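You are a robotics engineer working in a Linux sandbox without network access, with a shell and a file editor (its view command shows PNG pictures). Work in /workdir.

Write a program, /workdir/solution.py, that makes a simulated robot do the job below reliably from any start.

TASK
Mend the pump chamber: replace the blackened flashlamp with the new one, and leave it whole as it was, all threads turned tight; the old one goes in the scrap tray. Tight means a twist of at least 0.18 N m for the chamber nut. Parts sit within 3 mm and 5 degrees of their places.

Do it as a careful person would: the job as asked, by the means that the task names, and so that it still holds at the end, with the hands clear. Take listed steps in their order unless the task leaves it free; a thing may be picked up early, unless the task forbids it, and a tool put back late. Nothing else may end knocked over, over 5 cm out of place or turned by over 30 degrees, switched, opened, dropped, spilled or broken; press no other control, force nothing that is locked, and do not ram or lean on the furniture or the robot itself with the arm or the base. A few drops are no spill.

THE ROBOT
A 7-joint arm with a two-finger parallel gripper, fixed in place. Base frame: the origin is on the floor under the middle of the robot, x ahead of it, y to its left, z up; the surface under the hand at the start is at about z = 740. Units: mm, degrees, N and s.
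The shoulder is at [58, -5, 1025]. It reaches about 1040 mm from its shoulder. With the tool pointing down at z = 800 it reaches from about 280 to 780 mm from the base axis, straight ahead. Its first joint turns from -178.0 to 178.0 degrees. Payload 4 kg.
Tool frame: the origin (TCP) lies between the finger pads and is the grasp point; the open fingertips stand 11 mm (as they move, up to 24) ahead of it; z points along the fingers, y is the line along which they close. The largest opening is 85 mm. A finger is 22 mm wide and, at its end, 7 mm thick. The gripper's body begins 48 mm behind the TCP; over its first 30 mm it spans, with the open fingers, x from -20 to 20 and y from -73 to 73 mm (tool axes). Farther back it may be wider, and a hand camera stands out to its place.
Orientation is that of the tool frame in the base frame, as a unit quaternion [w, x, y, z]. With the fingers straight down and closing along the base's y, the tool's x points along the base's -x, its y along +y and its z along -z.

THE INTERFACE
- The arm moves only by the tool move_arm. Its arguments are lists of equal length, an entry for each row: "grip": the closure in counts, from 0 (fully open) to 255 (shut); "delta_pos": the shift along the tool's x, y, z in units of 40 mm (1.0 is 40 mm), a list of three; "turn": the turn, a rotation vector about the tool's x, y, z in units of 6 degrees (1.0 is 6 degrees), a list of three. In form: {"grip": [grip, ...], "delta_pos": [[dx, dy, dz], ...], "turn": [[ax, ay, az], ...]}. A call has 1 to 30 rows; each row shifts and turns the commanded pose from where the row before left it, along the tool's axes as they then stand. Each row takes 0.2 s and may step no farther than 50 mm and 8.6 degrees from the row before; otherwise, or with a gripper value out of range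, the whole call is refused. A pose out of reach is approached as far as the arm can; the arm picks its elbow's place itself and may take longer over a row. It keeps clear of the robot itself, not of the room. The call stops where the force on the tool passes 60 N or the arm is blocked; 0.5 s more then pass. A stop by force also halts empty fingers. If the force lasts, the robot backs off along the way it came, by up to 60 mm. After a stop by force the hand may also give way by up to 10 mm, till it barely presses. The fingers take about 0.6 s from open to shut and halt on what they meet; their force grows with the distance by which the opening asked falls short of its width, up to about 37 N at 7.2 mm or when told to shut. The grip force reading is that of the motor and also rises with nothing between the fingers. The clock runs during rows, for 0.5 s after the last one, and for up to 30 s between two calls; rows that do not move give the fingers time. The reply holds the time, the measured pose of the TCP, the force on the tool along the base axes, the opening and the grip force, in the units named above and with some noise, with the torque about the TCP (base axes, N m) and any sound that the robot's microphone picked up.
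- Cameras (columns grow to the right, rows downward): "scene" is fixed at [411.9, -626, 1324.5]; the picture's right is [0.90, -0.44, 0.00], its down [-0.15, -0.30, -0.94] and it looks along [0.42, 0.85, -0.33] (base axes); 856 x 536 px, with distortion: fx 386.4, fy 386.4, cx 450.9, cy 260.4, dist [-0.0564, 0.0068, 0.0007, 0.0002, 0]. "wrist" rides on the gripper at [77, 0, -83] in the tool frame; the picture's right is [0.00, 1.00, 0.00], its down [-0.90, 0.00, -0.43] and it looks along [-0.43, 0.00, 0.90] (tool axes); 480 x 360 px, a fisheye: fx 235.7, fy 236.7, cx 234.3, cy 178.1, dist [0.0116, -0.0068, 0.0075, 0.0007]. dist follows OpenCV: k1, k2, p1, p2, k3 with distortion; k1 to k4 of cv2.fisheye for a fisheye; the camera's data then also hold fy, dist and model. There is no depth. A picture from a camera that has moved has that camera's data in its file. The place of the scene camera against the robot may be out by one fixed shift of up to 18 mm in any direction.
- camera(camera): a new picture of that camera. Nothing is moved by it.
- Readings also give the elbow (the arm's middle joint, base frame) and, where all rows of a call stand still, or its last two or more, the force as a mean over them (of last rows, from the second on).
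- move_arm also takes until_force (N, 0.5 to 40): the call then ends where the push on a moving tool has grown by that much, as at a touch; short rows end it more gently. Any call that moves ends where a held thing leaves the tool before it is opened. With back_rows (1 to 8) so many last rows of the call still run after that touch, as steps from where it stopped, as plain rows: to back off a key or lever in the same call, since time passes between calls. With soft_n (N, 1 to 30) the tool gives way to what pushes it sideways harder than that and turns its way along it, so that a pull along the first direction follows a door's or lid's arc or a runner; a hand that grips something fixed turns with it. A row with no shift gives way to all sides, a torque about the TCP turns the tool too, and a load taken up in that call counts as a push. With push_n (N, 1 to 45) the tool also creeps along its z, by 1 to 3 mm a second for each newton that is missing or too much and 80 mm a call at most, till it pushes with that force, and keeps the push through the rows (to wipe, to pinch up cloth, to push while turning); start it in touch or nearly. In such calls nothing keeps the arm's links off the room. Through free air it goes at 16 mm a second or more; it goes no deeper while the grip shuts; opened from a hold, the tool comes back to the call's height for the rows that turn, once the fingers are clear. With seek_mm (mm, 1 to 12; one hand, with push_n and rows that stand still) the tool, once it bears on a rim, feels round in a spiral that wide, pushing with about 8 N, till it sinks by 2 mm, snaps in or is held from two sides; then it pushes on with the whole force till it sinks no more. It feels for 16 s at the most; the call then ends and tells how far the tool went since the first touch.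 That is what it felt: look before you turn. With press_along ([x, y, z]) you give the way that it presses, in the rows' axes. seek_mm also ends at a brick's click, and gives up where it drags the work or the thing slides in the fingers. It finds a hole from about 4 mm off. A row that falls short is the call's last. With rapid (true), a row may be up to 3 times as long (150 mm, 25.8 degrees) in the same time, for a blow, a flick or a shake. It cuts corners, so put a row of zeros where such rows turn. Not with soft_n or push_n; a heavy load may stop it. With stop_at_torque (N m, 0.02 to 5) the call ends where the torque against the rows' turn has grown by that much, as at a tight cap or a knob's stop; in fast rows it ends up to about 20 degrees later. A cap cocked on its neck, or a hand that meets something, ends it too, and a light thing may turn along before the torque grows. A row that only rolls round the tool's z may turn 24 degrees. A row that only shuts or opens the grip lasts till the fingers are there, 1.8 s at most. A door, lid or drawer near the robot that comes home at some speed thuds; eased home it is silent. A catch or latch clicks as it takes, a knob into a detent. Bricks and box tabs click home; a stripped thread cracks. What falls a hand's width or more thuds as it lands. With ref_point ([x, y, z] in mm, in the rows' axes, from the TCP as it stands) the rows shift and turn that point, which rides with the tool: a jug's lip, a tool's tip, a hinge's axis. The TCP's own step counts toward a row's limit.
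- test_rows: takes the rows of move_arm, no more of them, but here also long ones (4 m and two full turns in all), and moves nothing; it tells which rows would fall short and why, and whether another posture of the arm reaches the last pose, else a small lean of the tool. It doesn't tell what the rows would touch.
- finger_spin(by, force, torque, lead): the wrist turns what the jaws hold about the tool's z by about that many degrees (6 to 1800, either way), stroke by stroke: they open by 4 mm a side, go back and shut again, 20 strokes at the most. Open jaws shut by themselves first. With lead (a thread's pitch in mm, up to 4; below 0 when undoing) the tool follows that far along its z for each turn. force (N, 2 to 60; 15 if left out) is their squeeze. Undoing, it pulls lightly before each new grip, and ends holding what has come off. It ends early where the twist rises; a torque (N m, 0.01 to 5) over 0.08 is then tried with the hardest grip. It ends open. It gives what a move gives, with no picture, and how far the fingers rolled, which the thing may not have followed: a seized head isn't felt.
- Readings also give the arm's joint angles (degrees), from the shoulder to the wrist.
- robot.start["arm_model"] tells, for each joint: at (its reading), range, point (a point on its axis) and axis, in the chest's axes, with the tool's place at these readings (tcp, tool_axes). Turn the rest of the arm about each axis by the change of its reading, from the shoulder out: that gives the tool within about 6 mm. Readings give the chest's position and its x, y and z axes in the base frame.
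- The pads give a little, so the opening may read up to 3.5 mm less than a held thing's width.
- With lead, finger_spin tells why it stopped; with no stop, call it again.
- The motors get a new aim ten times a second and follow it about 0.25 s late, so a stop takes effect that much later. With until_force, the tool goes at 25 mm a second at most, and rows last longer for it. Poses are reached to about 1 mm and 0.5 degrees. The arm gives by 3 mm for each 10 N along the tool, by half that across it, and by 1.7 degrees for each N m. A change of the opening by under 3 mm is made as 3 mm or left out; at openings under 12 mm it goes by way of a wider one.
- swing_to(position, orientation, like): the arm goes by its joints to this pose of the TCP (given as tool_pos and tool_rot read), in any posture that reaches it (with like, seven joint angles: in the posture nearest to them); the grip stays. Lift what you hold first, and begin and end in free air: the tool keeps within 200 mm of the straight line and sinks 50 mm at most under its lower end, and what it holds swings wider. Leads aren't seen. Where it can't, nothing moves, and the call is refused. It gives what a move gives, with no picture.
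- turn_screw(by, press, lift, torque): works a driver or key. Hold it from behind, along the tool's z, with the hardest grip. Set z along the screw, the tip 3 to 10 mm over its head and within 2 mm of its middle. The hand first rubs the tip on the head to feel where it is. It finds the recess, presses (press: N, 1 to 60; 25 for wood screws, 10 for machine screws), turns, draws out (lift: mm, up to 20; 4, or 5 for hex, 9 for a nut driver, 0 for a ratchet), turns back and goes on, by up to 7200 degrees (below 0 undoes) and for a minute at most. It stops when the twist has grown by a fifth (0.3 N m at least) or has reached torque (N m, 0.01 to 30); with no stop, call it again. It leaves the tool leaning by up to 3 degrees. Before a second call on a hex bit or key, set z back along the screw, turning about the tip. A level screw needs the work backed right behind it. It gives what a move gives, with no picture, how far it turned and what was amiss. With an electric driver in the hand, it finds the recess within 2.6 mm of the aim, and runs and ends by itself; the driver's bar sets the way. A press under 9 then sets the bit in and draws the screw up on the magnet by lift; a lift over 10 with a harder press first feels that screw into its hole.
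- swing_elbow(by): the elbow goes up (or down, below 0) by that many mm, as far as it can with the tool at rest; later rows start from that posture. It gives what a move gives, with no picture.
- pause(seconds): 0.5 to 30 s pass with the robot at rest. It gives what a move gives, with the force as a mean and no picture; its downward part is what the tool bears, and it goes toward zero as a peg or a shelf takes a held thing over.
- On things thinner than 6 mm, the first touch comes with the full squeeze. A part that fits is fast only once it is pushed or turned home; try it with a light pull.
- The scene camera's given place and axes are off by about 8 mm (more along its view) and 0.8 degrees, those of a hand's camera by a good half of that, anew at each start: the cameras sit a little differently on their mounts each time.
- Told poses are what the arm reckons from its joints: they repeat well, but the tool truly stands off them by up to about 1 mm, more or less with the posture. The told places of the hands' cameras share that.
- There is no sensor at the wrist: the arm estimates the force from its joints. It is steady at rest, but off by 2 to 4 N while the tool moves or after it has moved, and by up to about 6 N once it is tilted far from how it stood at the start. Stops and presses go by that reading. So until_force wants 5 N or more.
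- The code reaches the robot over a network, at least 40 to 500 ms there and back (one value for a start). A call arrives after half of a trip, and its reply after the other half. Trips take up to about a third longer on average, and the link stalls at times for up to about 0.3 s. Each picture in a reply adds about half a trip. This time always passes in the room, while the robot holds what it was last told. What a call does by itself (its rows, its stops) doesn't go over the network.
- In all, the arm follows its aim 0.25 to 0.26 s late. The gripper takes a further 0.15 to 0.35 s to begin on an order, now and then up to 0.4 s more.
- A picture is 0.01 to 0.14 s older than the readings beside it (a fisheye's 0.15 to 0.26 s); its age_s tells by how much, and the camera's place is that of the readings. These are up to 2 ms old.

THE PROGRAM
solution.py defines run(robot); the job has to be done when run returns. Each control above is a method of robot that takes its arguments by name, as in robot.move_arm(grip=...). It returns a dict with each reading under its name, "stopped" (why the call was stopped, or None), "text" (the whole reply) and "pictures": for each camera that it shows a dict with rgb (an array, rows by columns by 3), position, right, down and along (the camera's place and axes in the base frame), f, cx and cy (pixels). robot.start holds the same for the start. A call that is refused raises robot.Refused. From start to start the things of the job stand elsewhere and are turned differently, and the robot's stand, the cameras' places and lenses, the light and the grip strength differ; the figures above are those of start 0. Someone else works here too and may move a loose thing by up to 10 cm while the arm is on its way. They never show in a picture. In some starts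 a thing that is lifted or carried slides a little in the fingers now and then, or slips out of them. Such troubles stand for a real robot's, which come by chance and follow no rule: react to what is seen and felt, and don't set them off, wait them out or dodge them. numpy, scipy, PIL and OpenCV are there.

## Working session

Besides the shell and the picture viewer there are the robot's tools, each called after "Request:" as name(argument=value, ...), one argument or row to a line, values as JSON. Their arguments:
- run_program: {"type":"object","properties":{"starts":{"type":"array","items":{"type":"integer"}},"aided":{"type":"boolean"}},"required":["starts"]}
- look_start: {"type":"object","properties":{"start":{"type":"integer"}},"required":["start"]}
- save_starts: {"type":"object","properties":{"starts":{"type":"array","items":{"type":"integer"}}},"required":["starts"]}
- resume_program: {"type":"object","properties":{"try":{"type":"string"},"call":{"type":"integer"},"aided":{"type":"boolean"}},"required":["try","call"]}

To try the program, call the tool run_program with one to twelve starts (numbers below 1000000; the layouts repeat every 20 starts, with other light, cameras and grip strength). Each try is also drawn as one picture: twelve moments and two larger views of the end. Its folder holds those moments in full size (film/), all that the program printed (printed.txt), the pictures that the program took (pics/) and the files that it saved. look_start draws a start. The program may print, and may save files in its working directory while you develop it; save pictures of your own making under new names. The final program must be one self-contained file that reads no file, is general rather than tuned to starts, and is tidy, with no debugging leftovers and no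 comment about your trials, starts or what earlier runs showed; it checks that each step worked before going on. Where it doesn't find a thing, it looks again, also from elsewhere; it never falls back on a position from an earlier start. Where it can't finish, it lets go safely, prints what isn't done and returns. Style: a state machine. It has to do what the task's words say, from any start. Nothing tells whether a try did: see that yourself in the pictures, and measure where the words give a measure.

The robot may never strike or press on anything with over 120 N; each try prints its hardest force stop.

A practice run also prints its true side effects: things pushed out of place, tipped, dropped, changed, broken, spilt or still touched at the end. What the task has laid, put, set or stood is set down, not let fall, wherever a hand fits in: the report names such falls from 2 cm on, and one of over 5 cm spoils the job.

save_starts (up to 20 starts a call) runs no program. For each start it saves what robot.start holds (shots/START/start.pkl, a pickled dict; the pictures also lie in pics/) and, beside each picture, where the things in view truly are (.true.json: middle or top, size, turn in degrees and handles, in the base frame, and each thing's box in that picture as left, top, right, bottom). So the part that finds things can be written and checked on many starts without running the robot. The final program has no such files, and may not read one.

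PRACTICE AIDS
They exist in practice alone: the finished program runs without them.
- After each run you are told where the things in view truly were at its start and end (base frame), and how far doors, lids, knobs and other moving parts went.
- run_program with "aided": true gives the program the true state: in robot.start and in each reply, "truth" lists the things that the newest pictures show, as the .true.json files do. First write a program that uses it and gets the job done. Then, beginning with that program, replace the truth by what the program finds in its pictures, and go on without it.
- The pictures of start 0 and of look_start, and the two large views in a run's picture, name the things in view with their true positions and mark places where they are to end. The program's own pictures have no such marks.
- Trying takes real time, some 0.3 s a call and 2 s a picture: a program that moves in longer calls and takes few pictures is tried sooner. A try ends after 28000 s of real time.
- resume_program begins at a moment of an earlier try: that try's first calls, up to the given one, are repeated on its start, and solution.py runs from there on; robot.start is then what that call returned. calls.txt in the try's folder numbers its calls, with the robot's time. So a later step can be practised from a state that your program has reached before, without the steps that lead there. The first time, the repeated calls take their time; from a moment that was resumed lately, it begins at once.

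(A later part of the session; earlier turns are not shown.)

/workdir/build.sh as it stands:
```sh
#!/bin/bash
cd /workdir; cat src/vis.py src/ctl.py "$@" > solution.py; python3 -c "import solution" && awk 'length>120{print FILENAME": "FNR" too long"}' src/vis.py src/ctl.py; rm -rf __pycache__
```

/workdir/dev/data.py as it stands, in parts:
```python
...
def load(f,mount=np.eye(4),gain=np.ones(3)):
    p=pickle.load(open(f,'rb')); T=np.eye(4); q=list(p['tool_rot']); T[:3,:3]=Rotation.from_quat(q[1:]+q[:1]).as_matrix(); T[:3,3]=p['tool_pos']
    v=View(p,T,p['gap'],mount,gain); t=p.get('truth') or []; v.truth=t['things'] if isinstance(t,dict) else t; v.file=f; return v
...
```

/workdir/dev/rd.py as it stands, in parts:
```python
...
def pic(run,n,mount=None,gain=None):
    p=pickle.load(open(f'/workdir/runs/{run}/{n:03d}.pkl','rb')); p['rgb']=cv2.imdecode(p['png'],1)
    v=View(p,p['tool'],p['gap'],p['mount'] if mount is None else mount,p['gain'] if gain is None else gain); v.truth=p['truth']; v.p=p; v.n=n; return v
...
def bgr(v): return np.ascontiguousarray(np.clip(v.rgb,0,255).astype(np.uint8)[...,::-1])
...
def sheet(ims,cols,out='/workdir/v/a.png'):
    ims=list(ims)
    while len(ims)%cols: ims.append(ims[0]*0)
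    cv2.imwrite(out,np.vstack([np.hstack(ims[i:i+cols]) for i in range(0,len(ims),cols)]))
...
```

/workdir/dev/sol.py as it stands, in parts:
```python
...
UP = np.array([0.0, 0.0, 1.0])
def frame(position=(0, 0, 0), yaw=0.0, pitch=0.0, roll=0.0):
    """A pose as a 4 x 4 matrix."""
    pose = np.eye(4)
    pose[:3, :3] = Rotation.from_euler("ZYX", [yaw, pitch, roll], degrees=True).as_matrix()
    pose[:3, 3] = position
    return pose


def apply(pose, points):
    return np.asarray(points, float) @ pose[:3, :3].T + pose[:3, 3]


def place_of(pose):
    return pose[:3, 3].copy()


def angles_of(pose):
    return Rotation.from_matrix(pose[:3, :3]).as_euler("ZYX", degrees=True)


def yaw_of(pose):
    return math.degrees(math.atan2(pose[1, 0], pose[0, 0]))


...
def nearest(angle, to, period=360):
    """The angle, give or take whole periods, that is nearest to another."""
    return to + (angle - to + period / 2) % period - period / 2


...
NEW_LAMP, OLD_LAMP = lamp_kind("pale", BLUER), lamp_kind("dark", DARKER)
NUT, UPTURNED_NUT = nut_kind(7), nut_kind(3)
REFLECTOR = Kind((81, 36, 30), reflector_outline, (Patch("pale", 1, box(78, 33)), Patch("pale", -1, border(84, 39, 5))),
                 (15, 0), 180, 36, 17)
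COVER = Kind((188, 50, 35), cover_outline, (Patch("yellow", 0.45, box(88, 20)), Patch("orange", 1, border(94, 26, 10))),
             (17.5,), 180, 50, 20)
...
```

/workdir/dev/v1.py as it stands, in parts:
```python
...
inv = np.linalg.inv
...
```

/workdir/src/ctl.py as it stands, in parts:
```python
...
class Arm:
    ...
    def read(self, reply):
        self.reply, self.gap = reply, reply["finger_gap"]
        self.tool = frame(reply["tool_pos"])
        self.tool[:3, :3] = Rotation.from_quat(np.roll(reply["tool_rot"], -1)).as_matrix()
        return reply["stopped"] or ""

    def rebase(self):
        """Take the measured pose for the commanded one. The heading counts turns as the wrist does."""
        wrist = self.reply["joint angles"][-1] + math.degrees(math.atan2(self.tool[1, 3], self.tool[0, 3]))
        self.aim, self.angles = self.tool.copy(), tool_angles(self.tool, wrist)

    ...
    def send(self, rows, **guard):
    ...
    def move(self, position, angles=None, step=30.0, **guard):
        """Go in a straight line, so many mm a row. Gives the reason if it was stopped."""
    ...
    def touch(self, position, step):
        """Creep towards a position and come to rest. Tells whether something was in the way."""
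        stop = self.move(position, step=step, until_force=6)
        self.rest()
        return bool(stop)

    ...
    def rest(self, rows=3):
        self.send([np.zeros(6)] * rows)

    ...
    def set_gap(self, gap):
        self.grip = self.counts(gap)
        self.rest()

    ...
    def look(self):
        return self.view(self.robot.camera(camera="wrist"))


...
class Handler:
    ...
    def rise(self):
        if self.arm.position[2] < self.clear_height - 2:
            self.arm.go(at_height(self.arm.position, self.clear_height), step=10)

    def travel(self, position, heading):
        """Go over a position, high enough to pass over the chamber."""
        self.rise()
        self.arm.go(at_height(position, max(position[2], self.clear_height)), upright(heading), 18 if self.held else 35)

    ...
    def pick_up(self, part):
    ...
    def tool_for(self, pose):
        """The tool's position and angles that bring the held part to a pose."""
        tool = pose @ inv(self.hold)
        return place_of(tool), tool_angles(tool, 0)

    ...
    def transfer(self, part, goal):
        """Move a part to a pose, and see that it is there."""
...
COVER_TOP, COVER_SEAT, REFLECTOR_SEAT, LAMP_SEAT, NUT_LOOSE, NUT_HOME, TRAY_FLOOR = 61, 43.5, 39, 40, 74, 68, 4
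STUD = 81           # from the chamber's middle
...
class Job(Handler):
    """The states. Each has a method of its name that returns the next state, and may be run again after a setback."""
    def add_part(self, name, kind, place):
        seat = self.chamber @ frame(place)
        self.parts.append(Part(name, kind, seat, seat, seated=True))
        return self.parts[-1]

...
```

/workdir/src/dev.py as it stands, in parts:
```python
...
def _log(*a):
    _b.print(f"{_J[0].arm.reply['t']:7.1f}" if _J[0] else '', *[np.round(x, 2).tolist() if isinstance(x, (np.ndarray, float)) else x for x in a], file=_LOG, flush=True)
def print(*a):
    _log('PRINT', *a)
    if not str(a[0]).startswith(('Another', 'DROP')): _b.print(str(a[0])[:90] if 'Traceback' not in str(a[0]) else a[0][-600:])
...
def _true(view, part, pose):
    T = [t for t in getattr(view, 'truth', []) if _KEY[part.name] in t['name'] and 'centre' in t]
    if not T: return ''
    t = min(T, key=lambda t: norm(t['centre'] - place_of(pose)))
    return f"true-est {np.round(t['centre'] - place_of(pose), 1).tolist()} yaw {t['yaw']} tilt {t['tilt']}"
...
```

View /workdir/v/a.png

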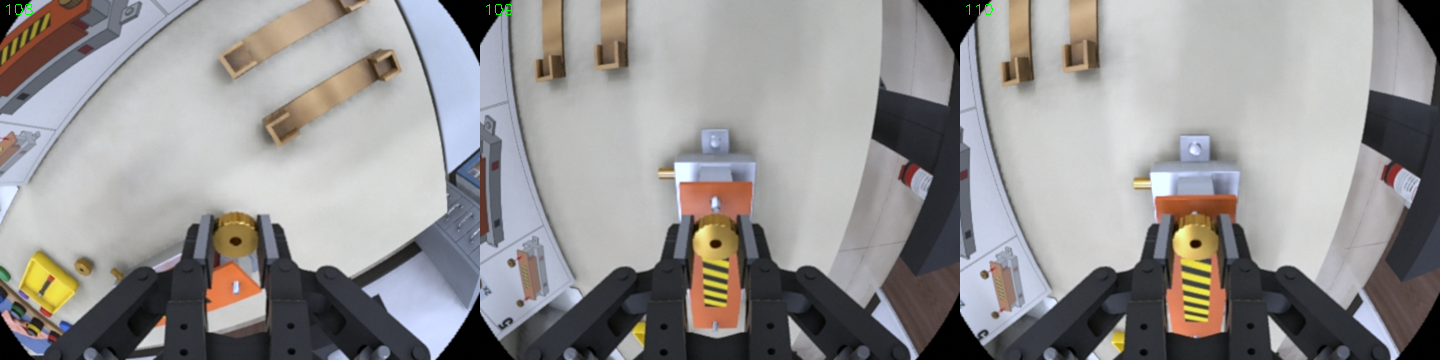

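```bash
cd /workdir && python3 - <<'E'
import re,glob,numpy as np
D=[]
for f in sorted(glob.glob('runs/0[23][0-9]_*/log.txt')):
    L=open(f).read().split('\n')
    for i,l in enumerate(L):
        m=re.search(r'lower (.*) (True|False) dz (\S+)',l)
        if m and f>'runs/022':
            D.append(float(m[3]))
        m=re.search(r'touch (\w+) (\[.*?\]) (\[.*?\])',l)
        if m and 'hold' in L[i+1] and f>'runs/022' and '030_start3/' not in f:
            z=eval(m[2])[2]
            if abs(z-7)>1.8: print(f[5:16],l[:70],'|',L[i+1][9:120])
print(len(D),np.percentile(D,[0,1,5,50,95,99,100]))
E
```

```text
023_start12   683.4 touch True [0.31, -0.1, 8.82] [-0.6, -1.1, 0.7] | old reflector #44 [0.18, 17.76] pitch 0.0 z 15.54 None true-est [0.0, 0.8, -0.4] yaw -90.0 tilt 1
023_start12   792.3 touch True [0.1, 0.37, 11.04] [0.3, -1.0, -0.2] | old new lamp #59 [-0.07, 18.76] pitch 0.0 z 44.04 None true-est [-0.5, 1.3, 0.1] yaw -90.0 tilt 4
023_start14   937.6 touch True [-0.62, -0.21, 10.7] [0.6, 0.4, 0.5] | old reflector #79 [-0.92, 16.5] pitch 0.0 z 42.7 None true-est [-0.9, 0.2, 0.0] yaw -91.0 tilt 0
023_start18   299.1 touch True [0.21, -1.29, 12.1] [0.6, 0.2, -0.3] | old nut #20 [1.03, 26.9] pitch 0.0 z 7.7 None true-est [0.2, 1.0, -0.5] yaw 36.0 tilt 0
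023_start18   667.8 touch True [0.27, 0.14, 11.6] [-0.8, -0.6, -3.0] | old cover #42 [0.09, 23.36] pitch 0.11 z 18.04 None true-est [-0.2, -0.2, 0.2] yaw -90.0 tilt 0
023_start18   813.4 touch True [0.48, 0.31, 2.45] [-0.8, -0.4, -1.5] | old new lamp #65 [-1.19, 23.05] pitch 0.0 z 35.45 None true-est [-0.4, -1.2, 4.7] yaw -90.0 tilt 6
023_start18   822.2 touch True [0.48, 0.51, 2.55] [-0.5, 0.9, -0.4] | old new lamp #67 [-1.19, 23.05] pitch 0.0 z 35.55 None true-est [-0.4, -1.4, 4.6] yaw -90.0 tilt 8
023_start18   829.9 touch True [-0.62, 0.31, 10.55] [0.8, 0.4, -1.6] | old new lamp #69 [-1.19, 23.05] pitch 0.0 z 43.55 None true-est [-0.2, -1.4, 4.6] yaw -90.0 tilt 9
023_start18   838.8 touch True [-0.13, 0.31, 2.65] [0.2, -0.3, -1.1] | old new lamp #71 [-1.19, 23.05] pitch 0.0 z 35.67 None true-est [0.3, -1.2, 4.5] yaw -90.0 tilt 9
023_start18   846.4 touch True [0.08, -0.08, 9.35] [-0.9, -0.1, -0.4] | old new lamp #73 [-1.19, 23.05] pitch 0.0 z 42.35 None true-est [0.3, -0.7, 4.9] yaw -90.0 tilt 9
023_start18   856.0 touch False [-0.12, -0.49, -0.16] [0.5, -0.5, -1.3] | old new lamp #75 [-2.21, 24.45] pitch -0.0 z 41.56 None true-est [0.1, -1.8, 5.6] yaw -90.0 tilt 9
023_start19   308.2 touch True [0.32, -0.63, 8.84] [-1.8, 1.4, 2.3] | old nut #20 [1.37, 19.26] pitch 0.0 z 8.84 None true-est [-0.5, 1.8, -1.7] yaw 19.0 tilt 0
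023_start19   784.2 touch True [-0.35, 0.56, 13.08] [-1.9, 0.9, 2.1] | old new lamp #59 [2.03, 13.82] pitch 0.0 z 49.08 None true-est [0.1, -2.2, -4.0] yaw -90.0 tilt 3
023_start19   791.7 touch True [0.15, 0.7, 15.58] [-0.7, 1.5, 2.7] | old new lamp #61 [2.03, 13.82] pitch 0.0 z 48.58 None true-est [-0.3, -2.7, -4.5] yaw -90.0 tilt 4
023_start19   799.3 touch True [-0.05, -0.0, 15.68] [-0.4, 0.8, 1.2] | old new lamp #63 [2.03, 13.82] pitch 0.0 z 48.68 None true-est [-0.2, -2.1, -4.6] yaw -90.0 tilt 4
023_start19   806.9 touch True [0.44, -0.1, 15.68] [-0.7, 1.2, 1.3] | old new lamp #65 [2.03, 13.82] pitch 0.0 z 48.68 None true-est [0.2, -2.7, -4.6] yaw -90.0 tilt 4
023_start19   814.4 touch True [-0.65, -0.1, 15.28] [-1.3, 1.1, 1.4] | old new lamp #67 [2.03, 13.82] pitch 0.0 z 48.28 None true-est [-0.3, -1.9, -4.2] yaw -90.0 tilt 4
023_start19   822.0 touch True [0.45, -0.3, 15.68] [-0.6, 1.7, 2.1] | old new lamp #69 [2.03, 13.82] pitch 0.0 z 48.68 None true-est [0.1, -2.6, -4.6] yaw -90.0 tilt 4
023_start19   829.5 touch True [0.05, 0.1, 15.48] [-0.4, 1.6, 1.1] | old new lamp #71 [2.03, 13.82] pitch 0.0 z 48.48 None true-est [-0.3, -2.4, -4.4] yaw -90.0 tilt 4
023_start19   837.5 touch True [0.34, 0.1, 14.08] [-0.5, 2.1, 0.8] | old new lamp #73 [2.03, 13.82] pitch 0.0 z 47.08 None true-est [-0.6, -2.6, -4.0] yaw -90.0 tilt 3
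023_start19   863.9 touch True [0.04, -1.05, 12.11] [-0.5, 0.1, 2.1] | old new lamp #78 [1.31, 14.79] pitch 0.0 z 11.1 None true-est [-0.4, -1.5, -3.0] yaw -90.0 tilt 2
023_start19   881.9 touch True [-0.05, 1.29, 16.34] [0.5, 0.9, 0.8] | old new lamp #81 [1.52, 14.98] pitch -0.0 z 48.31 None true-est [-0.2, -1.5, -2.2] yaw -90.0 tilt 3
023_start19   888.7 touch True [-0.36, 0.19, 15.82] [-0.5, -0.3, 1.2] | old new lamp #83 [1.52, 14.98] pitch -0.0 z 48.83 None true-est [0.2, -2.1, -2.7] yaw -90.0 tilt 2
023_start19   896.4 touch True [0.15, -0.41, 15.62] [0.2, -0.6, 1.2] | old new lamp #85 [1.52, 14.98] pitch -0.0 z 48.62 None true-est [0.5, -1.7, -2.5] yaw -90.0 tilt 3
023_start19   904.6 touch True [0.54, 0.62, 11.37] [-1.4, -0.4, 0.2] | old new lamp #87 [1.15, 14.73] pitch -0.0 z 44.38 None true-est [0.2, -1.5, -3.3] yaw -90.0 tilt 2
023_start19   912.2 touch True [0.14, 0.02, 15.97] [-0.7, 0.3, 0.3] | old new lamp #89 [1.15, 14.73] pitch -0.0 z 48.96 None true-est [-0.2, -1.9, -2.9] yaw -90.0 tilt 3
023_start19   919.2 touch True [-0.46, -0.29, 16.07] [0.0, 0.8, 1.6] | old new lamp #91 [1.15, 14.73] pitch -0.0 z 49.07 None true-est [0.1, -1.7, -3.0] yaw -90.0 tilt 2
023_start19   926.7 touch True [0.35, 0.02, 15.17] [-0.8, 1.8, 0.7] | old new lamp #93 [1.15, 14.73] pitch -0.0 z 48.16 None true-est [-0.6, -1.3, -3.1] yaw -90.0 tilt 3
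023_start19   935.3 touch True [-0.36, 0.52, 10.97] [-0.2, 1.1, 1.7] | old new lamp #95 [1.15, 14.73] pitch -0.0 z 43.98 None true-est [0.1, -1.2, -2.9] yaw -90.0 tilt 3
023_start19   962.0 touch True [-0.32, -0.91, 11.07] [0.2, 1.6, 1.9] | old new lamp #100 [1.15, 14.73] pitch -0.0 z 10.06 None true-est [0.1, -1.7, -3.0] yaw -90.0 tilt 4
023_start19   980.7 touch True [0.54, 0.22, 14.47] [-0.9, 0.9, 1.2] | old new lamp #103 [1.72, 12.86] pitch -0.0 z 49.34 None true-est [0.1, -1.7, -4.2] yaw -90.0 tilt 8
023_start19   988.3 touch True [-0.15, -0.11, 15.54] [-1.6, 1.4, 1.3] | old new lamp #105 [2.28, 12.47] pitch -0.0 z 48.93 None true-est [-0.2, -2.4, -4.8] yaw -90.0 tilt 8
023_start19   995.8 touch True [0.45, -0.25, 16.03] [-1.3, 1.6, 1.4] | old new lamp #107 [2.28, 12.47] pitch -0.0 z 49.03 None true-est [0.3, -2.9, -4.9] yaw -90.0 tilt 8
023_start19  1003.1 touch True [0.04, -0.05, 15.63] [0.1, 0.6, -0.1] | old new lamp #109 [2.28, 12.47] pitch -0.0 z 48.63 None true-est [-0.3, -2.7, -4.5] yaw -90.0 tilt 9
023_start19  1010.9 touch True [-0.35, 0.35, 15.63] [-0.1, 1.3, 1.0] | old new lamp #111 [2.28, 12.47] pitch -0.0 z 48.63 None true-est [-0.7, -2.3, -4.5] yaw -90.0 tilt 9
023_start19  1018.4 touch True [0.85, -0.16, 15.53] [-0.3, 0.9, 1.6] | old new lamp #113 [2.28, 12.47] pitch -0.0 z 48.53 None true-est [-0.3, -2.8, -4.4] yaw -90.0 tilt 9
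023_start19  1025.9 touch True [-0.55, -0.05, 15.53] [0.2, 1.1, 0.8] | old new lamp #115 [2.28, 12.47] pitch -0.0 z 48.52 None true-est [0.2, -2.3, -4.4] yaw -90.0 tilt 10
023_start19  1034.6 touch True [-0.26, 0.05, 11.63] [0.2, 1.4, 0.5] | old new lamp #117 [0.88, 15.0] pitch -0.0 z 42.11 None true-est [0.0, -1.3, -2.0] yaw -90.0 tilt 11
023_start28   716.3 touch True [0.51, -0.39, 13.18] [2.7, -1.7, 0.2] | old cover #48 [0.07, 23.99] pitch 0.3 z 18.31 None true-est [0.2, 0.4, 0.4] yaw -90.0 tilt 0
027_start17   764.4 touch True [-0.12, 0.27, 10.5] [1.0, 0.6, -1.7] | old reflector #81 [0.57, 16.2] pitch 0.0 z 42.5 None true-est [-0.4, -0.8, 0.5] yaw -90.0 tilt 0
027_start17   775.3 touch True [-0.72, -1.03, 10.8] [0.1, -0.2, 0.2] | old reflector #83 [0.57, 16.2] pitch 0.0 z 42.8 None true-est [-0.8, -0.4, 0.2] yaw -90.0 tilt 0
027_start17   786.3 touch True [0.18, 0.17, 10.6] [0.5, -0.6, 0.4] | old reflector #85 [0.57, 16.2] pitch 0.0 z 42.6 None true-est [-0.7, 0.1, 0.4] yaw -91.0 tilt 0
030_start1/   820.5 touch True [0.66, -0.22, 10.9] [0.4, 0.5, 0.6] | old reflector #84 [0.18, 16.4] pitch 0.0 z 42.9 None true-est [0.2, -0.7, 0.5] yaw -90.0 tilt 0
030_start19  1079.4 touch True [0.09, -0.04, 10.9] [-0.9, 0.9, 1.5] | old reflector #113 [-0.8, 15.5] pitch 0.0 z 42.9 None true-est [-0.5, 0.0, 0.2] yaw -90.0 tilt 0
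030_start19  1091.5 touch True [-0.11, -0.04, 11.5] [-0.7, 1.3, 0.2] | old reflector #115 [-0.8, 15.5] pitch 0.0 z 43.51 None true-est [-0.3, -0.1, -0.4] yaw -90.0 tilt 0
030_start19  1103.5 touch True [0.09, -0.14, 11.4] [-1.0, 2.1, 1.7] | old reflector #117 [-0.8, 15.5] pitch 0.0 z 43.41 None true-est [0.5, -0.2, -0.3] yaw -90.0 tilt 0
030_start19  1115.6 touch True [0.49, 0.66, 11.1] [-1.3, -0.4, 1.6] | old reflector #119 [-0.8, 15.5] pitch 0.0 z 43.1 None true-est [0.1, -0.5, -0.0] yaw -90.0 tilt 0
030_start19  1127.5 touch True [-0.01, -0.14, 11.1] [0.1, 0.0, 2.1] | old reflector #121 [-0.8, 15.5] pitch 0.0 z 43.1 None true-est [-0.2, 0.1, -0.0] yaw -90.0 tilt 0
030_start19  1139.5 touch True [0.29, 0.16, 10.8] [-0.4, 1.3, 0.7] | old reflector #123 [-0.8, 15.5] pitch 0.0 z 42.8 None true-est [0.1, -0.2, 0.3] yaw -90.0 tilt 0
030_start28   941.6 touch False [0.54, 0.2, 1.0] [-0.1, 1.0, 0.8] | old nut #110 [0.1, 27.0] pitch 0.0 z 68.0 None true-est [-1.0, 0.2, 10.6] yaw -6.0 tilt 0
030_start30   704.1 touch True [0.01, -0.25, 12.4] [0.1, 1.7, 3.3] | old reflector #56 [0.22, 23.8] pitch 0.0 z 14.9 None true-est [-0.2, -1.5, 0.2] yaw -90.0 tilt 0
030_start30  1055.1 touch True [-0.39, -0.32, 11.2] [0.1, 1.5, 1.3] | old reflector #104 [-0.38, 15.9] pitch 0.0 z 43.2 None true-est [0.1, 0.4, -0.1] yaw -90.0 tilt 0
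030_start30  1067.3 touch True [0.61, 0.18, 11.0] [1.7, 1.4, 1.6] | old reflector #106 [-0.38, 15.9] pitch 0.0 z 43.0 None true-est [-0.7, -0.1, 0.1] yaw -89.0 tilt 1
030_start30  1123.2 touch True [0.11, -0.44, 12.0] [1.6, -0.2, 2.0] | old cover #115 [0.23, 24.9] pitch 0.0 z 44.0 None true-est [-0.3, 0.6, 0.1] yaw -90.0 tilt 0
030_start35  1001.5 touch True [-0.49, 0.01, 10.61] [0.9, -1.7, 2.0] | old reflector #94 [-0.53, 16.89] pitch 0.0 z 42.61 None true-est [1.1, -0.3, 1.2] yaw -90.0 tilt 1
224 [-6.     -1.5231 -0.4425  0.1     1.31   14.3309 32.    ]
```

```bash
cd /workdir && sed -n '/1060\.[0-9] /,/lower reflector/p' runs/030_start19/log.txt | cut -c1-140 | head -5;  awk '$1>1050 && $1<1160' runs/030_start19/log.txt | grep -E "touch|lower|sees" | cut -c1-140; cd dev; python3 - <<'E'
from rd import *
r='030_start19'
L=open(f'../runs/{r}/log.txt').read()
n=int(re.findall(r'sees transfer new lamp seated #(\d+)',L)[-1]); m=int(re.findall(r'sees approach old lamp seated #(\d+)',L)[1])
ims=[]
for k in (n,m,112,113):
    v=pic(r,k); im=bgr(v)[60:340,100:380]; ims.append(cv2.resize(im,None,fx=2.6,fy=2.6,interpolation=cv2.INTER_CUBIC))
    print(k,angles_of(v.tool),apply(inv(v.p['chamber']),place_of(v.tool)),yaw_of(v.p['chamber']),place_of(v.p['chamber']))
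sheet(ims,2)
E
```

```text
 1057.0 sees approach reflector loose #109 True q 0.96 shift [-0.26, 0.16] true-est [0.3, -0.1, 0.1] yaw -90.0 tilt 0
 1059.2 sees pick_up reflector loose #110 True q 0.97 shift [0.65, 0.34] true-est [-0.4, -0.5, 0.1] yaw -90.0 tilt 0
 1079.4 touch True [0.09, -0.04, 10.9] [-0.9, 0.9, 1.5]
 1091.5 touch True [-0.11, -0.04, 11.5] [-0.7, 1.3, 0.2]
 1103.5 touch True [0.09, -0.14, 11.4] [-1.0, 2.1, 1.7]
 1115.6 touch True [0.49, 0.66, 11.1] [-1.3, -0.4, 1.6]
 1127.5 touch True [-0.01, -0.14, 11.1] [0.1, 0.0, 2.1]
 1139.5 touch True [0.29, 0.16, 10.8] [-0.4, 1.3, 0.7]
 1152.2 touch True [-0.11, -0.44, 7.3] [0.8, 1.5, 1.6]
 1152.2 lower reflector True dz 0.3
 1159.8 sees transfer reflector seated #126 True q 0.69 shift [1.35, -2.35] true-est [-0.4, -2.0, 0.1] yaw -90.0 tilt 0
101 [  90.      0.   -179.84] [  0.34   0.59 111.9 ] -90.01708707059998 [540.41 -69.96 739.9 ]
79 [ -90.      0.08 -179.76] [ 0.24  0.69 59.6 ] -90.01708707059998 [540.41 -69.96 739.9 ]
112 [ -90.    0. -180.] [  0.74   0.09 116.9 ] -90.01708707059998 [540.41 -69.96 739.9 ]
113 [-90.    -0.16 180.  ] [ 0.84  0.09 58.4 ] -90.01708707059998 [540.41 -69.96 739.9 ]
```

View /workdir/v/a.png

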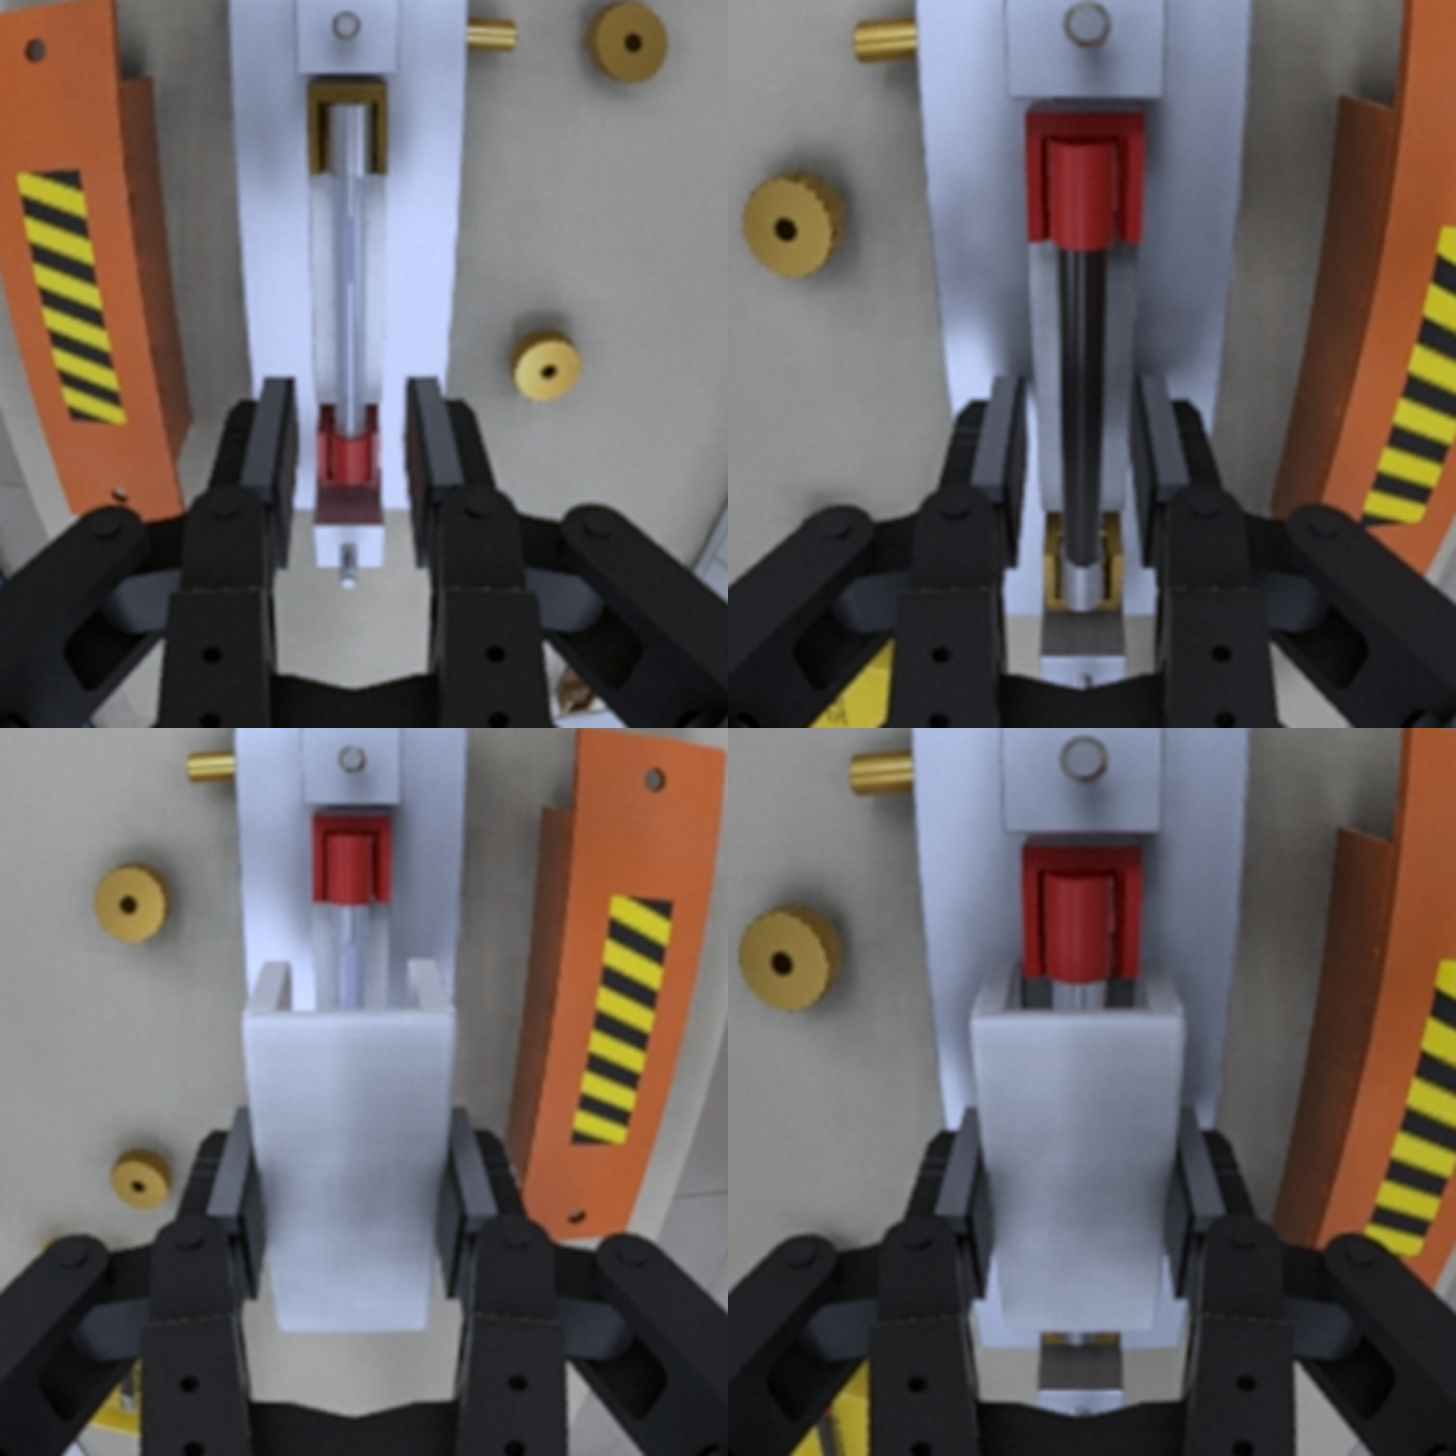

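```bash
cd /workdir/dev && cat > t17.py <<'E'
from rd import *
import os
for f in sorted(glob.glob('../runs/0[23][0-9]_*/log.txt')):
    r=f.split('/')[2]
    if r<sys.argv[1] or r=='030_start3': continue
    L=open(f).read().split('\n'); out=[]
    for i,l in enumerate(L):
        m=re.search(r'hold reflector #(\d+)',L[i+1]) if 'touch' in l else None
        if m:
            v=pic(r,int(m[1])); P=inv(v.p['chamber'])@v.tool@v.p['hold']
            if P[2,3]<30: continue
            a=angles_of(P); bottom=apply(P,(0,0,-15))
            out.append(f"{'HIGH' if P[2,3]>41.4 else 'ok  '} x{P[0,3]:+.1f} y{bottom[1]:+.1f} yaw{nearest(a[0],0,180):+.1f} r{a[2]:+.1f} g{v.gap:.1f}")
    if out: print(r,f'{yaw_of(v.p["chamber"])+90:+.2f}',' | '.join(out))
E
python3 t17.py 022
```

```text
023_start12 -0.17 ok   x-0.0 y-0.1 yaw+0.0 r+0.1 g36.0
023_start14 -0.10 HIGH x+0.2 y-0.7 yaw-0.2 r-0.1 g36.0 | ok   x-0.2 y+0.5 yaw+0.3 r+0.2 g36.0
023_start16 -0.03 ok   x-0.1 y+0.6 yaw+0.1 r-0.0 g36.1
023_start18 -0.12 ok   x-0.3 y+0.0 yaw+0.1 r-0.1 g36.0
023_start19 -0.13 ok   x+0.3 y-0.0 yaw+0.1 r-0.1 g36.0
023_start20 -0.04 ok   x+0.1 y-0.0 yaw+0.1 r-0.2 g36.0
023_start22 -0.09 ok   x+0.0 y+0.3 yaw+0.0 r+0.2 g36.0
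023_start24 -0.01 ok   x+0.2 y+0.1 yaw+0.2 r-0.0 g36.1
023_start33 -0.12 ok   x+0.1 y+0.0 yaw+0.0 r+0.2 g36.0
027_start13 +0.02 ok   x-0.2 y-0.3 yaw+0.1 r-0.2 g36.0
027_start17 -0.06 HIGH x-0.3 y-0.1 yaw+0.1 r+0.1 g36.0 | HIGH x+1.0 y-0.7 yaw+0.1 r-0.0 g36.0 | HIGH x+0.6 y+0.2 yaw-0.4 r-0.0 g36.0 | ok   x-0.7 y+0.1 yaw+0.1 r-0.0 g36.0
027_start6 -0.11 ok   x+0.1 y+0.2 yaw-0.0 r+0.0 g36.0
030_start1 +0.03 HIGH x+0.2 y+0.7 yaw-0.2 r-0.0 g35.8 | ok   x-0.2 y+0.3 yaw+0.4 r-0.0 g35.8
030_start19 -0.02 HIGH x+0.1 y+0.1 yaw+0.0 r-0.0 g36.0 | HIGH x-0.0 y-0.0 yaw+0.0 r+0.2 g36.0 | HIGH x+0.9 y+0.1 yaw+0.0 r+0.1 g36.0 | HIGH x-1.4 y+0.4 yaw+0.0 r-0.1 g36.0 | HIGH x+0.2 y+0.7 yaw+0.0 r-0.1 g36.0 | HIGH x-0.1 y-0.5 yaw-0.1 r+0.1 g36.0 | ok   x+2.1 y-0.1 yaw-0.1 r+0.1 g36.0
030_start22 -0.10 ok   x-0.3 y-0.3 yaw+0.2 r-0.0 g36.0
030_start28 -0.24 ok   x+0.1 y-0.3 yaw-0.1 r-0.0 g36.0
030_start30 -0.05 HIGH x+0.3 y-0.3 yaw-0.1 r+0.2 g36.1 | HIGH x-0.2 y+0.4 yaw+0.4 r-0.4 g36.1 | ok   x+0.8 y+0.3 yaw-0.3 r+0.3 g36.1
030_start35 +0.10 HIGH x-0.0 y-0.4 yaw-0.1 r+0.1 g36.1 | ok   x+0.3 y+0.2 yaw-0.1 r-0.0 g36.1
```

```bash
cd /workdir && grep -E "STATE|park|found (nut|refl|cover)" runs/030_start19/log.txt | awk '$1<1060' | tail -22 | cut -c1-110; awk '$2>1044 && $2<1052' runs/030_start19/calls.txt
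```

```text
  308.5 STATE -> REMOVE_NUT
  315.8 park nut [-82.0, 90.0, 7.0]
  560.1 STATE -> REMOVE_COVER
  567.4 park cover [0.0, -90.0, 17.5]
  612.5 STATE -> REMOVE_REFLECTOR
  620.6 park reflector [-168.0, -54.0, 15.0]
  661.4 STATE -> REMOVE_REFLECTOR
  667.8 park reflector [-168.0, -52.0, 15.0]
  709.3 found reflector #58 [-5.68, 0.28, 38.81] -89.9 true-est [-0.7, 0.3, 0.3] yaw -90.0 tilt 0
  709.3 STATE -> REMOVE_REFLECTOR
  715.6 park reflector [-168.0, -54.0, 15.0]
  756.3 found reflector #66 [-5.1, 0.32, 39.05] -89.8 true-est [-0.7, -0.1, 0.1] yaw -90.0 tilt 0
  756.3 STATE -> REMOVE_REFLECTOR
  762.5 park reflector [-168.0, -52.0, 15.0]
  810.3 STATE -> READ_POLARITY
  816.4 STATE -> SCRAP_OLD_LAMP
  864.1 STATE -> FIT_NEW_LAMP
  894.4 STATE -> FIT_NEW_LAMP
  943.7 STATE -> FIT_NEW_LAMP
  995.8 STATE -> FIT_REFLECTOR
 1040.8 found reflector #107 [-168.81, -53.83, 15.0] -90.26 true-est [0.4, 0.1, 0.1] yaw -90.0 tilt 0
 1040.8 STATE -> FIT_REFLECTOR
504 1046.9 s move_arm
505 1048.7 s move_arm
506 1049.0 s camera
507 1050.4 s move_arm
```

```bash
cd /workdir && grep -E "park nut" runs/030_start19/log.txt; cat > dev/mkres.py <<'E'
import pickle, numpy as np
def header(run,n):
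    d=pickle.load(open(f'/workdir/runs/{run}/{n:03d}.pkl','rb')); s=pickle.load(open('/workdir/shots/17/start.pkl','rb'))
    return f'''

_CH=np.array({d["chamber"].tolist()}); _MO=np.array({d["mount"].tolist()}); _GA=np.array({d["gain"].tolist()})
_AM={ {k:np.array(v).tolist() for k,v in s["arm_model"].items()} }
def _job(robot):
    robot.start.setdefault('arm_model', _AM)
    s = Job(robot); s.chamber, s.arm.mount, s.arm.gain = _CH, _MO, _GA; s.arm.set_gap(85); return s
def _loose(s, name, kind, seat, at):
    p = s.add_part(name, kind, seat); p.seated = False; p.pose = s.chamber @ frame(at); return p
'''
E
cd dev; python3 - <<'E'
from mkres import *
open('../src/exp2.py','w').write(header('030_start19',107)+'''
def _trial(s, part, offsets):
    a = s.arm; s.pick_up(part); s.rise(); goal = part.seat
    for off in offsets:
        pos, ang = s.tool_for(goal @ frame((*off[:2], 0), off[2])); s.travel(pos, ang[0])
        a.move(pos + (part.kind.size[2] + 2) * UP, ang, step=3, until_force=8); a.touch(pos - 7 * UP, step=1.2)
        d0 = place_of(inv(goal) @ a.tool @ s.hold); t0 = a.reply['t']
        stop = a.send([np.zeros(6)] * 3, push_n=8, seek_mm=off[3]); txt = a.reply['text']; f = a.reply['ft_force']; a.rebase()
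        d1 = place_of(inv(goal) @ a.tool @ s.hold); t1 = a.reply['t']; a.rest(); f2 = a.reply['ft_force']; d2 = place_of(inv(goal) @ a.tool @ s.hold)
        v = a.look()
        _log('EXP', part.name, off, 'touch', d0, 'seek', d1, f, round(t1 - t0), 's; rest', d2[2], f2, _true(v, part, a.tool @ s.hold), '|', stop, '|', [l for l in txt.split('\\n') if 'sank' in l or 'seek' in l or 'felt' in l or 'touch' in l])
    s.transfer(part, goal)
def _run(robot):
    s = _job(robot)
    _trial(s, s.add_part('new lamp', NEW_LAMP, LAMP_SEAT * UP), [(0, 0, 0, 2), (2, 0, 0, 3), (0, 2, 0, 3), (-2, -1.5, 0.3, 3)])
    _trial(s, _loose(s, 'reflector', REFLECTOR, REFLECTOR_SEAT * UP, (-168.8, -53.8, 15)), [(0, 0.8, 0, 2), (0, -1.5, 0, 3), (1, 1.5, 0.3, 3), (0, -0.8, -0.3, 2)])
    _trial(s, _loose(s, 'cover', COVER, COVER_SEAT * UP, (0, -90, 17.5)), [(1.5, 0, 0, 2), (0, -1.5, 0, 3), (-1.2, 1.2, 0.3, 3)])
    _trial(s, _loose(s, 'nut', NUT, (-STUD, 0, NUT_LOOSE), (-82, 90, 7)), [(2.5, 0, 0, 3), (0, -2.5, 0, 3)])
''')
E
cd ..; ./build.sh src/dev.py src/exp2.py
```

```text
   75.4 park nut [36.0, 74.0, 7.0]
  315.8 park nut [-82.0, 90.0, 7.0]
```

Request:
resume_program(
  try="030_start19",
  call=504,
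  aided=true,
)

```text
start 19: the program ran to its end; ended at 1487 s after 153 calls; force stops 0; side effects: pc cover is still touched; picture: runs/031_start19/film.png
truly, at the start (base frame, mm): new flashlamp middle [665.0, -132.0, 746.0], turned 81.0 degrees; chamber cover middle [540.0, -70.0, 783.0], turned -90.0 degrees; chamber nut middle [540.0, 11.0, 808.0], turned -90.0 degrees; chamber nut middle [540.0, -151.0, 808.0], turned -90.0 degrees; scrap tray top [669.0, 148.0, 744.0], turned -102.0 degrees
truly, at the end (base frame, mm): new flashlamp middle [540.0, -70.0, 780.0], turned -90.0 degrees; ceramic reflector middle [540.0, -70.0, 779.0], turned -90.0 degrees; chamber cover middle [537.0, -72.0, 842.0], turned -90.0 degrees; chamber nut middle [630.0, 12.0, 747.0], turned -72.0 degrees; chamber nut middle [614.0, -107.0, 747.0], turned 87.0 degrees; blackened flashlamp middle [670.0, 147.0, 750.0], turned -103.0 degrees; scrap tray top [669.0, 148.0, 744.0], turned -102.0 degrees; scrap tray middle [669.0, 148.0, 751.0], turned -102.0 degrees; pump chamber leaflet middle [831.0, -183.0, 873.0], turned -92.0 degrees; blue lens cap middle [509.0, 342.0, 746.0], turned -90.0 degrees; red lens cap middle [573.0, 342.0, 746.0], turned -90.0 degrees; purple lens cap middle [637.0, 342.0, 746.0], turned -90.0 degrees
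^^^^^^^^^^^^^^^
  File "solution.py", line 1222, in _trial
    pos, ang = s.tool_for(goal @ frame((*off[:2], 0), off[2])); s.travel(pos, ang[0])
                                                                ~~~~~~~~^^^^^^^^^^^^^
  File "solution.py", line 588, in travel
    self.rise()
    ~~~~~~~~~^^
  File "solution.py", line 584, in rise
    self.arm.go(at_height(self.arm.position, self.clear_height), step=10)
    ~~~~~~~~~~~^^^^^^^^^^^^^^^^^^^^^^^^^^^^^^^^^^^^^^^^^^^^^^^^^^^^^^^^^^
  File "solution.py", line 500, in go
    raise Setback(stop)
<run_path>.Setback: the pose is out of reach
```

```bash
cd /workdir && grep -E "EXP|PRINT|SOUND|lower" runs/031_start19/log.txt | cut -c1-420
```

```text
 1117.0 EXP new lamp (0, 0, 0, 2) touch [0.11, 0.04, -0.0] seek [-0.43, -0.01, -0.8] [-3.3, -3.9, 9.3] 17 s; rest -0.8 [-3.4, -3.7, 9.4] true-est [-0.4, 0.5, 0.9] yaw -90.0 tilt 79 |  | ['the tool went since the first touch: [-0.2, 0.5, -0.7]']
 1142.4 EXP new lamp (2, 0, 0, 3) touch [-0.43, -0.12, -0.8] seek [1.17, -0.83, -1.1] [-0.2, 1.0, 2.0] 11 s; rest -1.1 [-0.1, 1.1, 1.5] true-est [0.4, 0.1, 1.2] yaw -90.0 tilt 78 | stopped in row 3: it sank and bears again, or is held from two sides; the commanded pose is now the measured one | ['the tool went since the first touch: [-1.1, -1.5, -0.2]', 'stopped in row 3: it sank and bears again, or is held from two 
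 1174.1 EXP new lamp (0, 2, 0, 3) touch [-0.22, 0.14, -1.3] seek [-0.45, -0.18, -1.6] [0.0, -0.3, 5.7] 17 s; rest -1.6 [-0.1, -0.8, 5.9] true-est [-0.1, 0.5, 1.7] yaw -90.0 tilt 78 |  | ['the tool went since the first touch: [-0.9, 0.1, -0.6]']
 1203.4 EXP new lamp (-2, -1.5, 0.3, 3) touch [-2.42, -0.99, 2.1] seek [1.37, -0.78, -2.97] [0.1, 1.7, 0.8] 15 s; rest -2.97 [-0.3, 1.6, 0.6] true-est [0.3, 0.3, 3.1] yaw -90.0 tilt 77 | stopped in row 3: it sank and bears again, or is held from two sides; the commanded pose is now the measured one | ['the tool went since the first touch: [-0.1, -2.7, -4.7]', 'stopped in row 3: it sank and bears again, or is held fro
 1218.2 lower new lamp True dz -3.2
 1279.1 EXP reflector (0, 0.8, 0, 2) touch [-0.15, 0.74, 3.9] seek [-2.0, -0.4, -0.4] [-4.0, 3.2, 7.1] 18 s; rest -0.4 [-1.9, 0.7, 6.3] true-est [-0.1, 0.1, 0.5] yaw -91.0 tilt 0 |  | ['the tool went since the first touch: [-1.3, 1.6, -4.5]']
 1305.9 EXP reflector (0, -1.5, 0, 3) touch [0.93, -1.19, 3.6] seek [0.24, 0.04, -0.5] [-1.0, 1.8, 2.8] 10 s; rest -0.5 [-0.6, 1.5, 0.9] true-est [-0.7, -0.5, 0.6] yaw -90.0 tilt 1 | stopped in row 3: it sank and bears again, or is held from two sides; the commanded pose is now the measured one | ['the tool went since the first touch: [1.1, 0.7, -4.0]', 'stopped in row 3: it sank and bears again, or is held from two 
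 1325.5 EXP reflector (1, 1.5, 0.3, 3) touch [1.32, 1.76, 16.7] seek [-1.36, -1.41, 2.9] [-0.9, -0.1, -0.7] 5 s; rest 2.9 [-0.6, 0.1, -1.1] true-est [-0.3, -0.2, 1.2] yaw -89.0 tilt 1 | stopped in row 3: it sank and bears again, or is held from two sides; the commanded pose is now the measured one | ['the tool went since the first touch: [-3.7, 2.1, -13.5]', 'stopped in row 3: it sank and bears again, or is held from
 1360.6 EXP reflector (0, -0.8, -0.3, 2) touch [0.14, 0.06, -1.0] seek [6.0, -0.21, -1.3] [-0.9, 2.3, 6.5] 17 s; rest -1.3 [-1.3, 3.2, 7.6] true-est [-0.2, -0.3, 1.4] yaw -91.0 tilt 0 |  | ['the tool went since the first touch: [-0.4, -5.7, -0.4]']
 1389.2 lower reflector True dz -1.2
 1447.7 EXP cover (1.5, 0, 0, 2) touch [0.58, 0.11, -0.0] seek [-1.31, -0.36, -0.5] [0.5, -0.1, -1.6] 14 s; rest -0.3 [0.0, -0.4, -1.9] true-est [-0.1, -0.5, 0.9] yaw -91.0 tilt 0 | stopped in row 3: it sank and bears again, or is held from two sides; the commanded pose is now the measured one | ['the tool went since the first touch: [-0.6, 2.0, -0.5]', 'stopped in row 3: it sank and bears again, or is held from two 
 1483.6 EXP cover (0, -1.5, 0, 3) touch [0.53, -1.03, -0.5] seek [0.31, -0.01, -1.8] [1.0, 5.3, 7.4] 17 s; rest -1.8 [0.8, 5.2, 7.5] true-est [-0.4, -0.7, 2.4] yaw -89.0 tilt 0 |  | ['the tool went since the first touch: [0.5, 0.2, -1.1]']
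 1486.6 PRINT Traceback (most recent call last):
```

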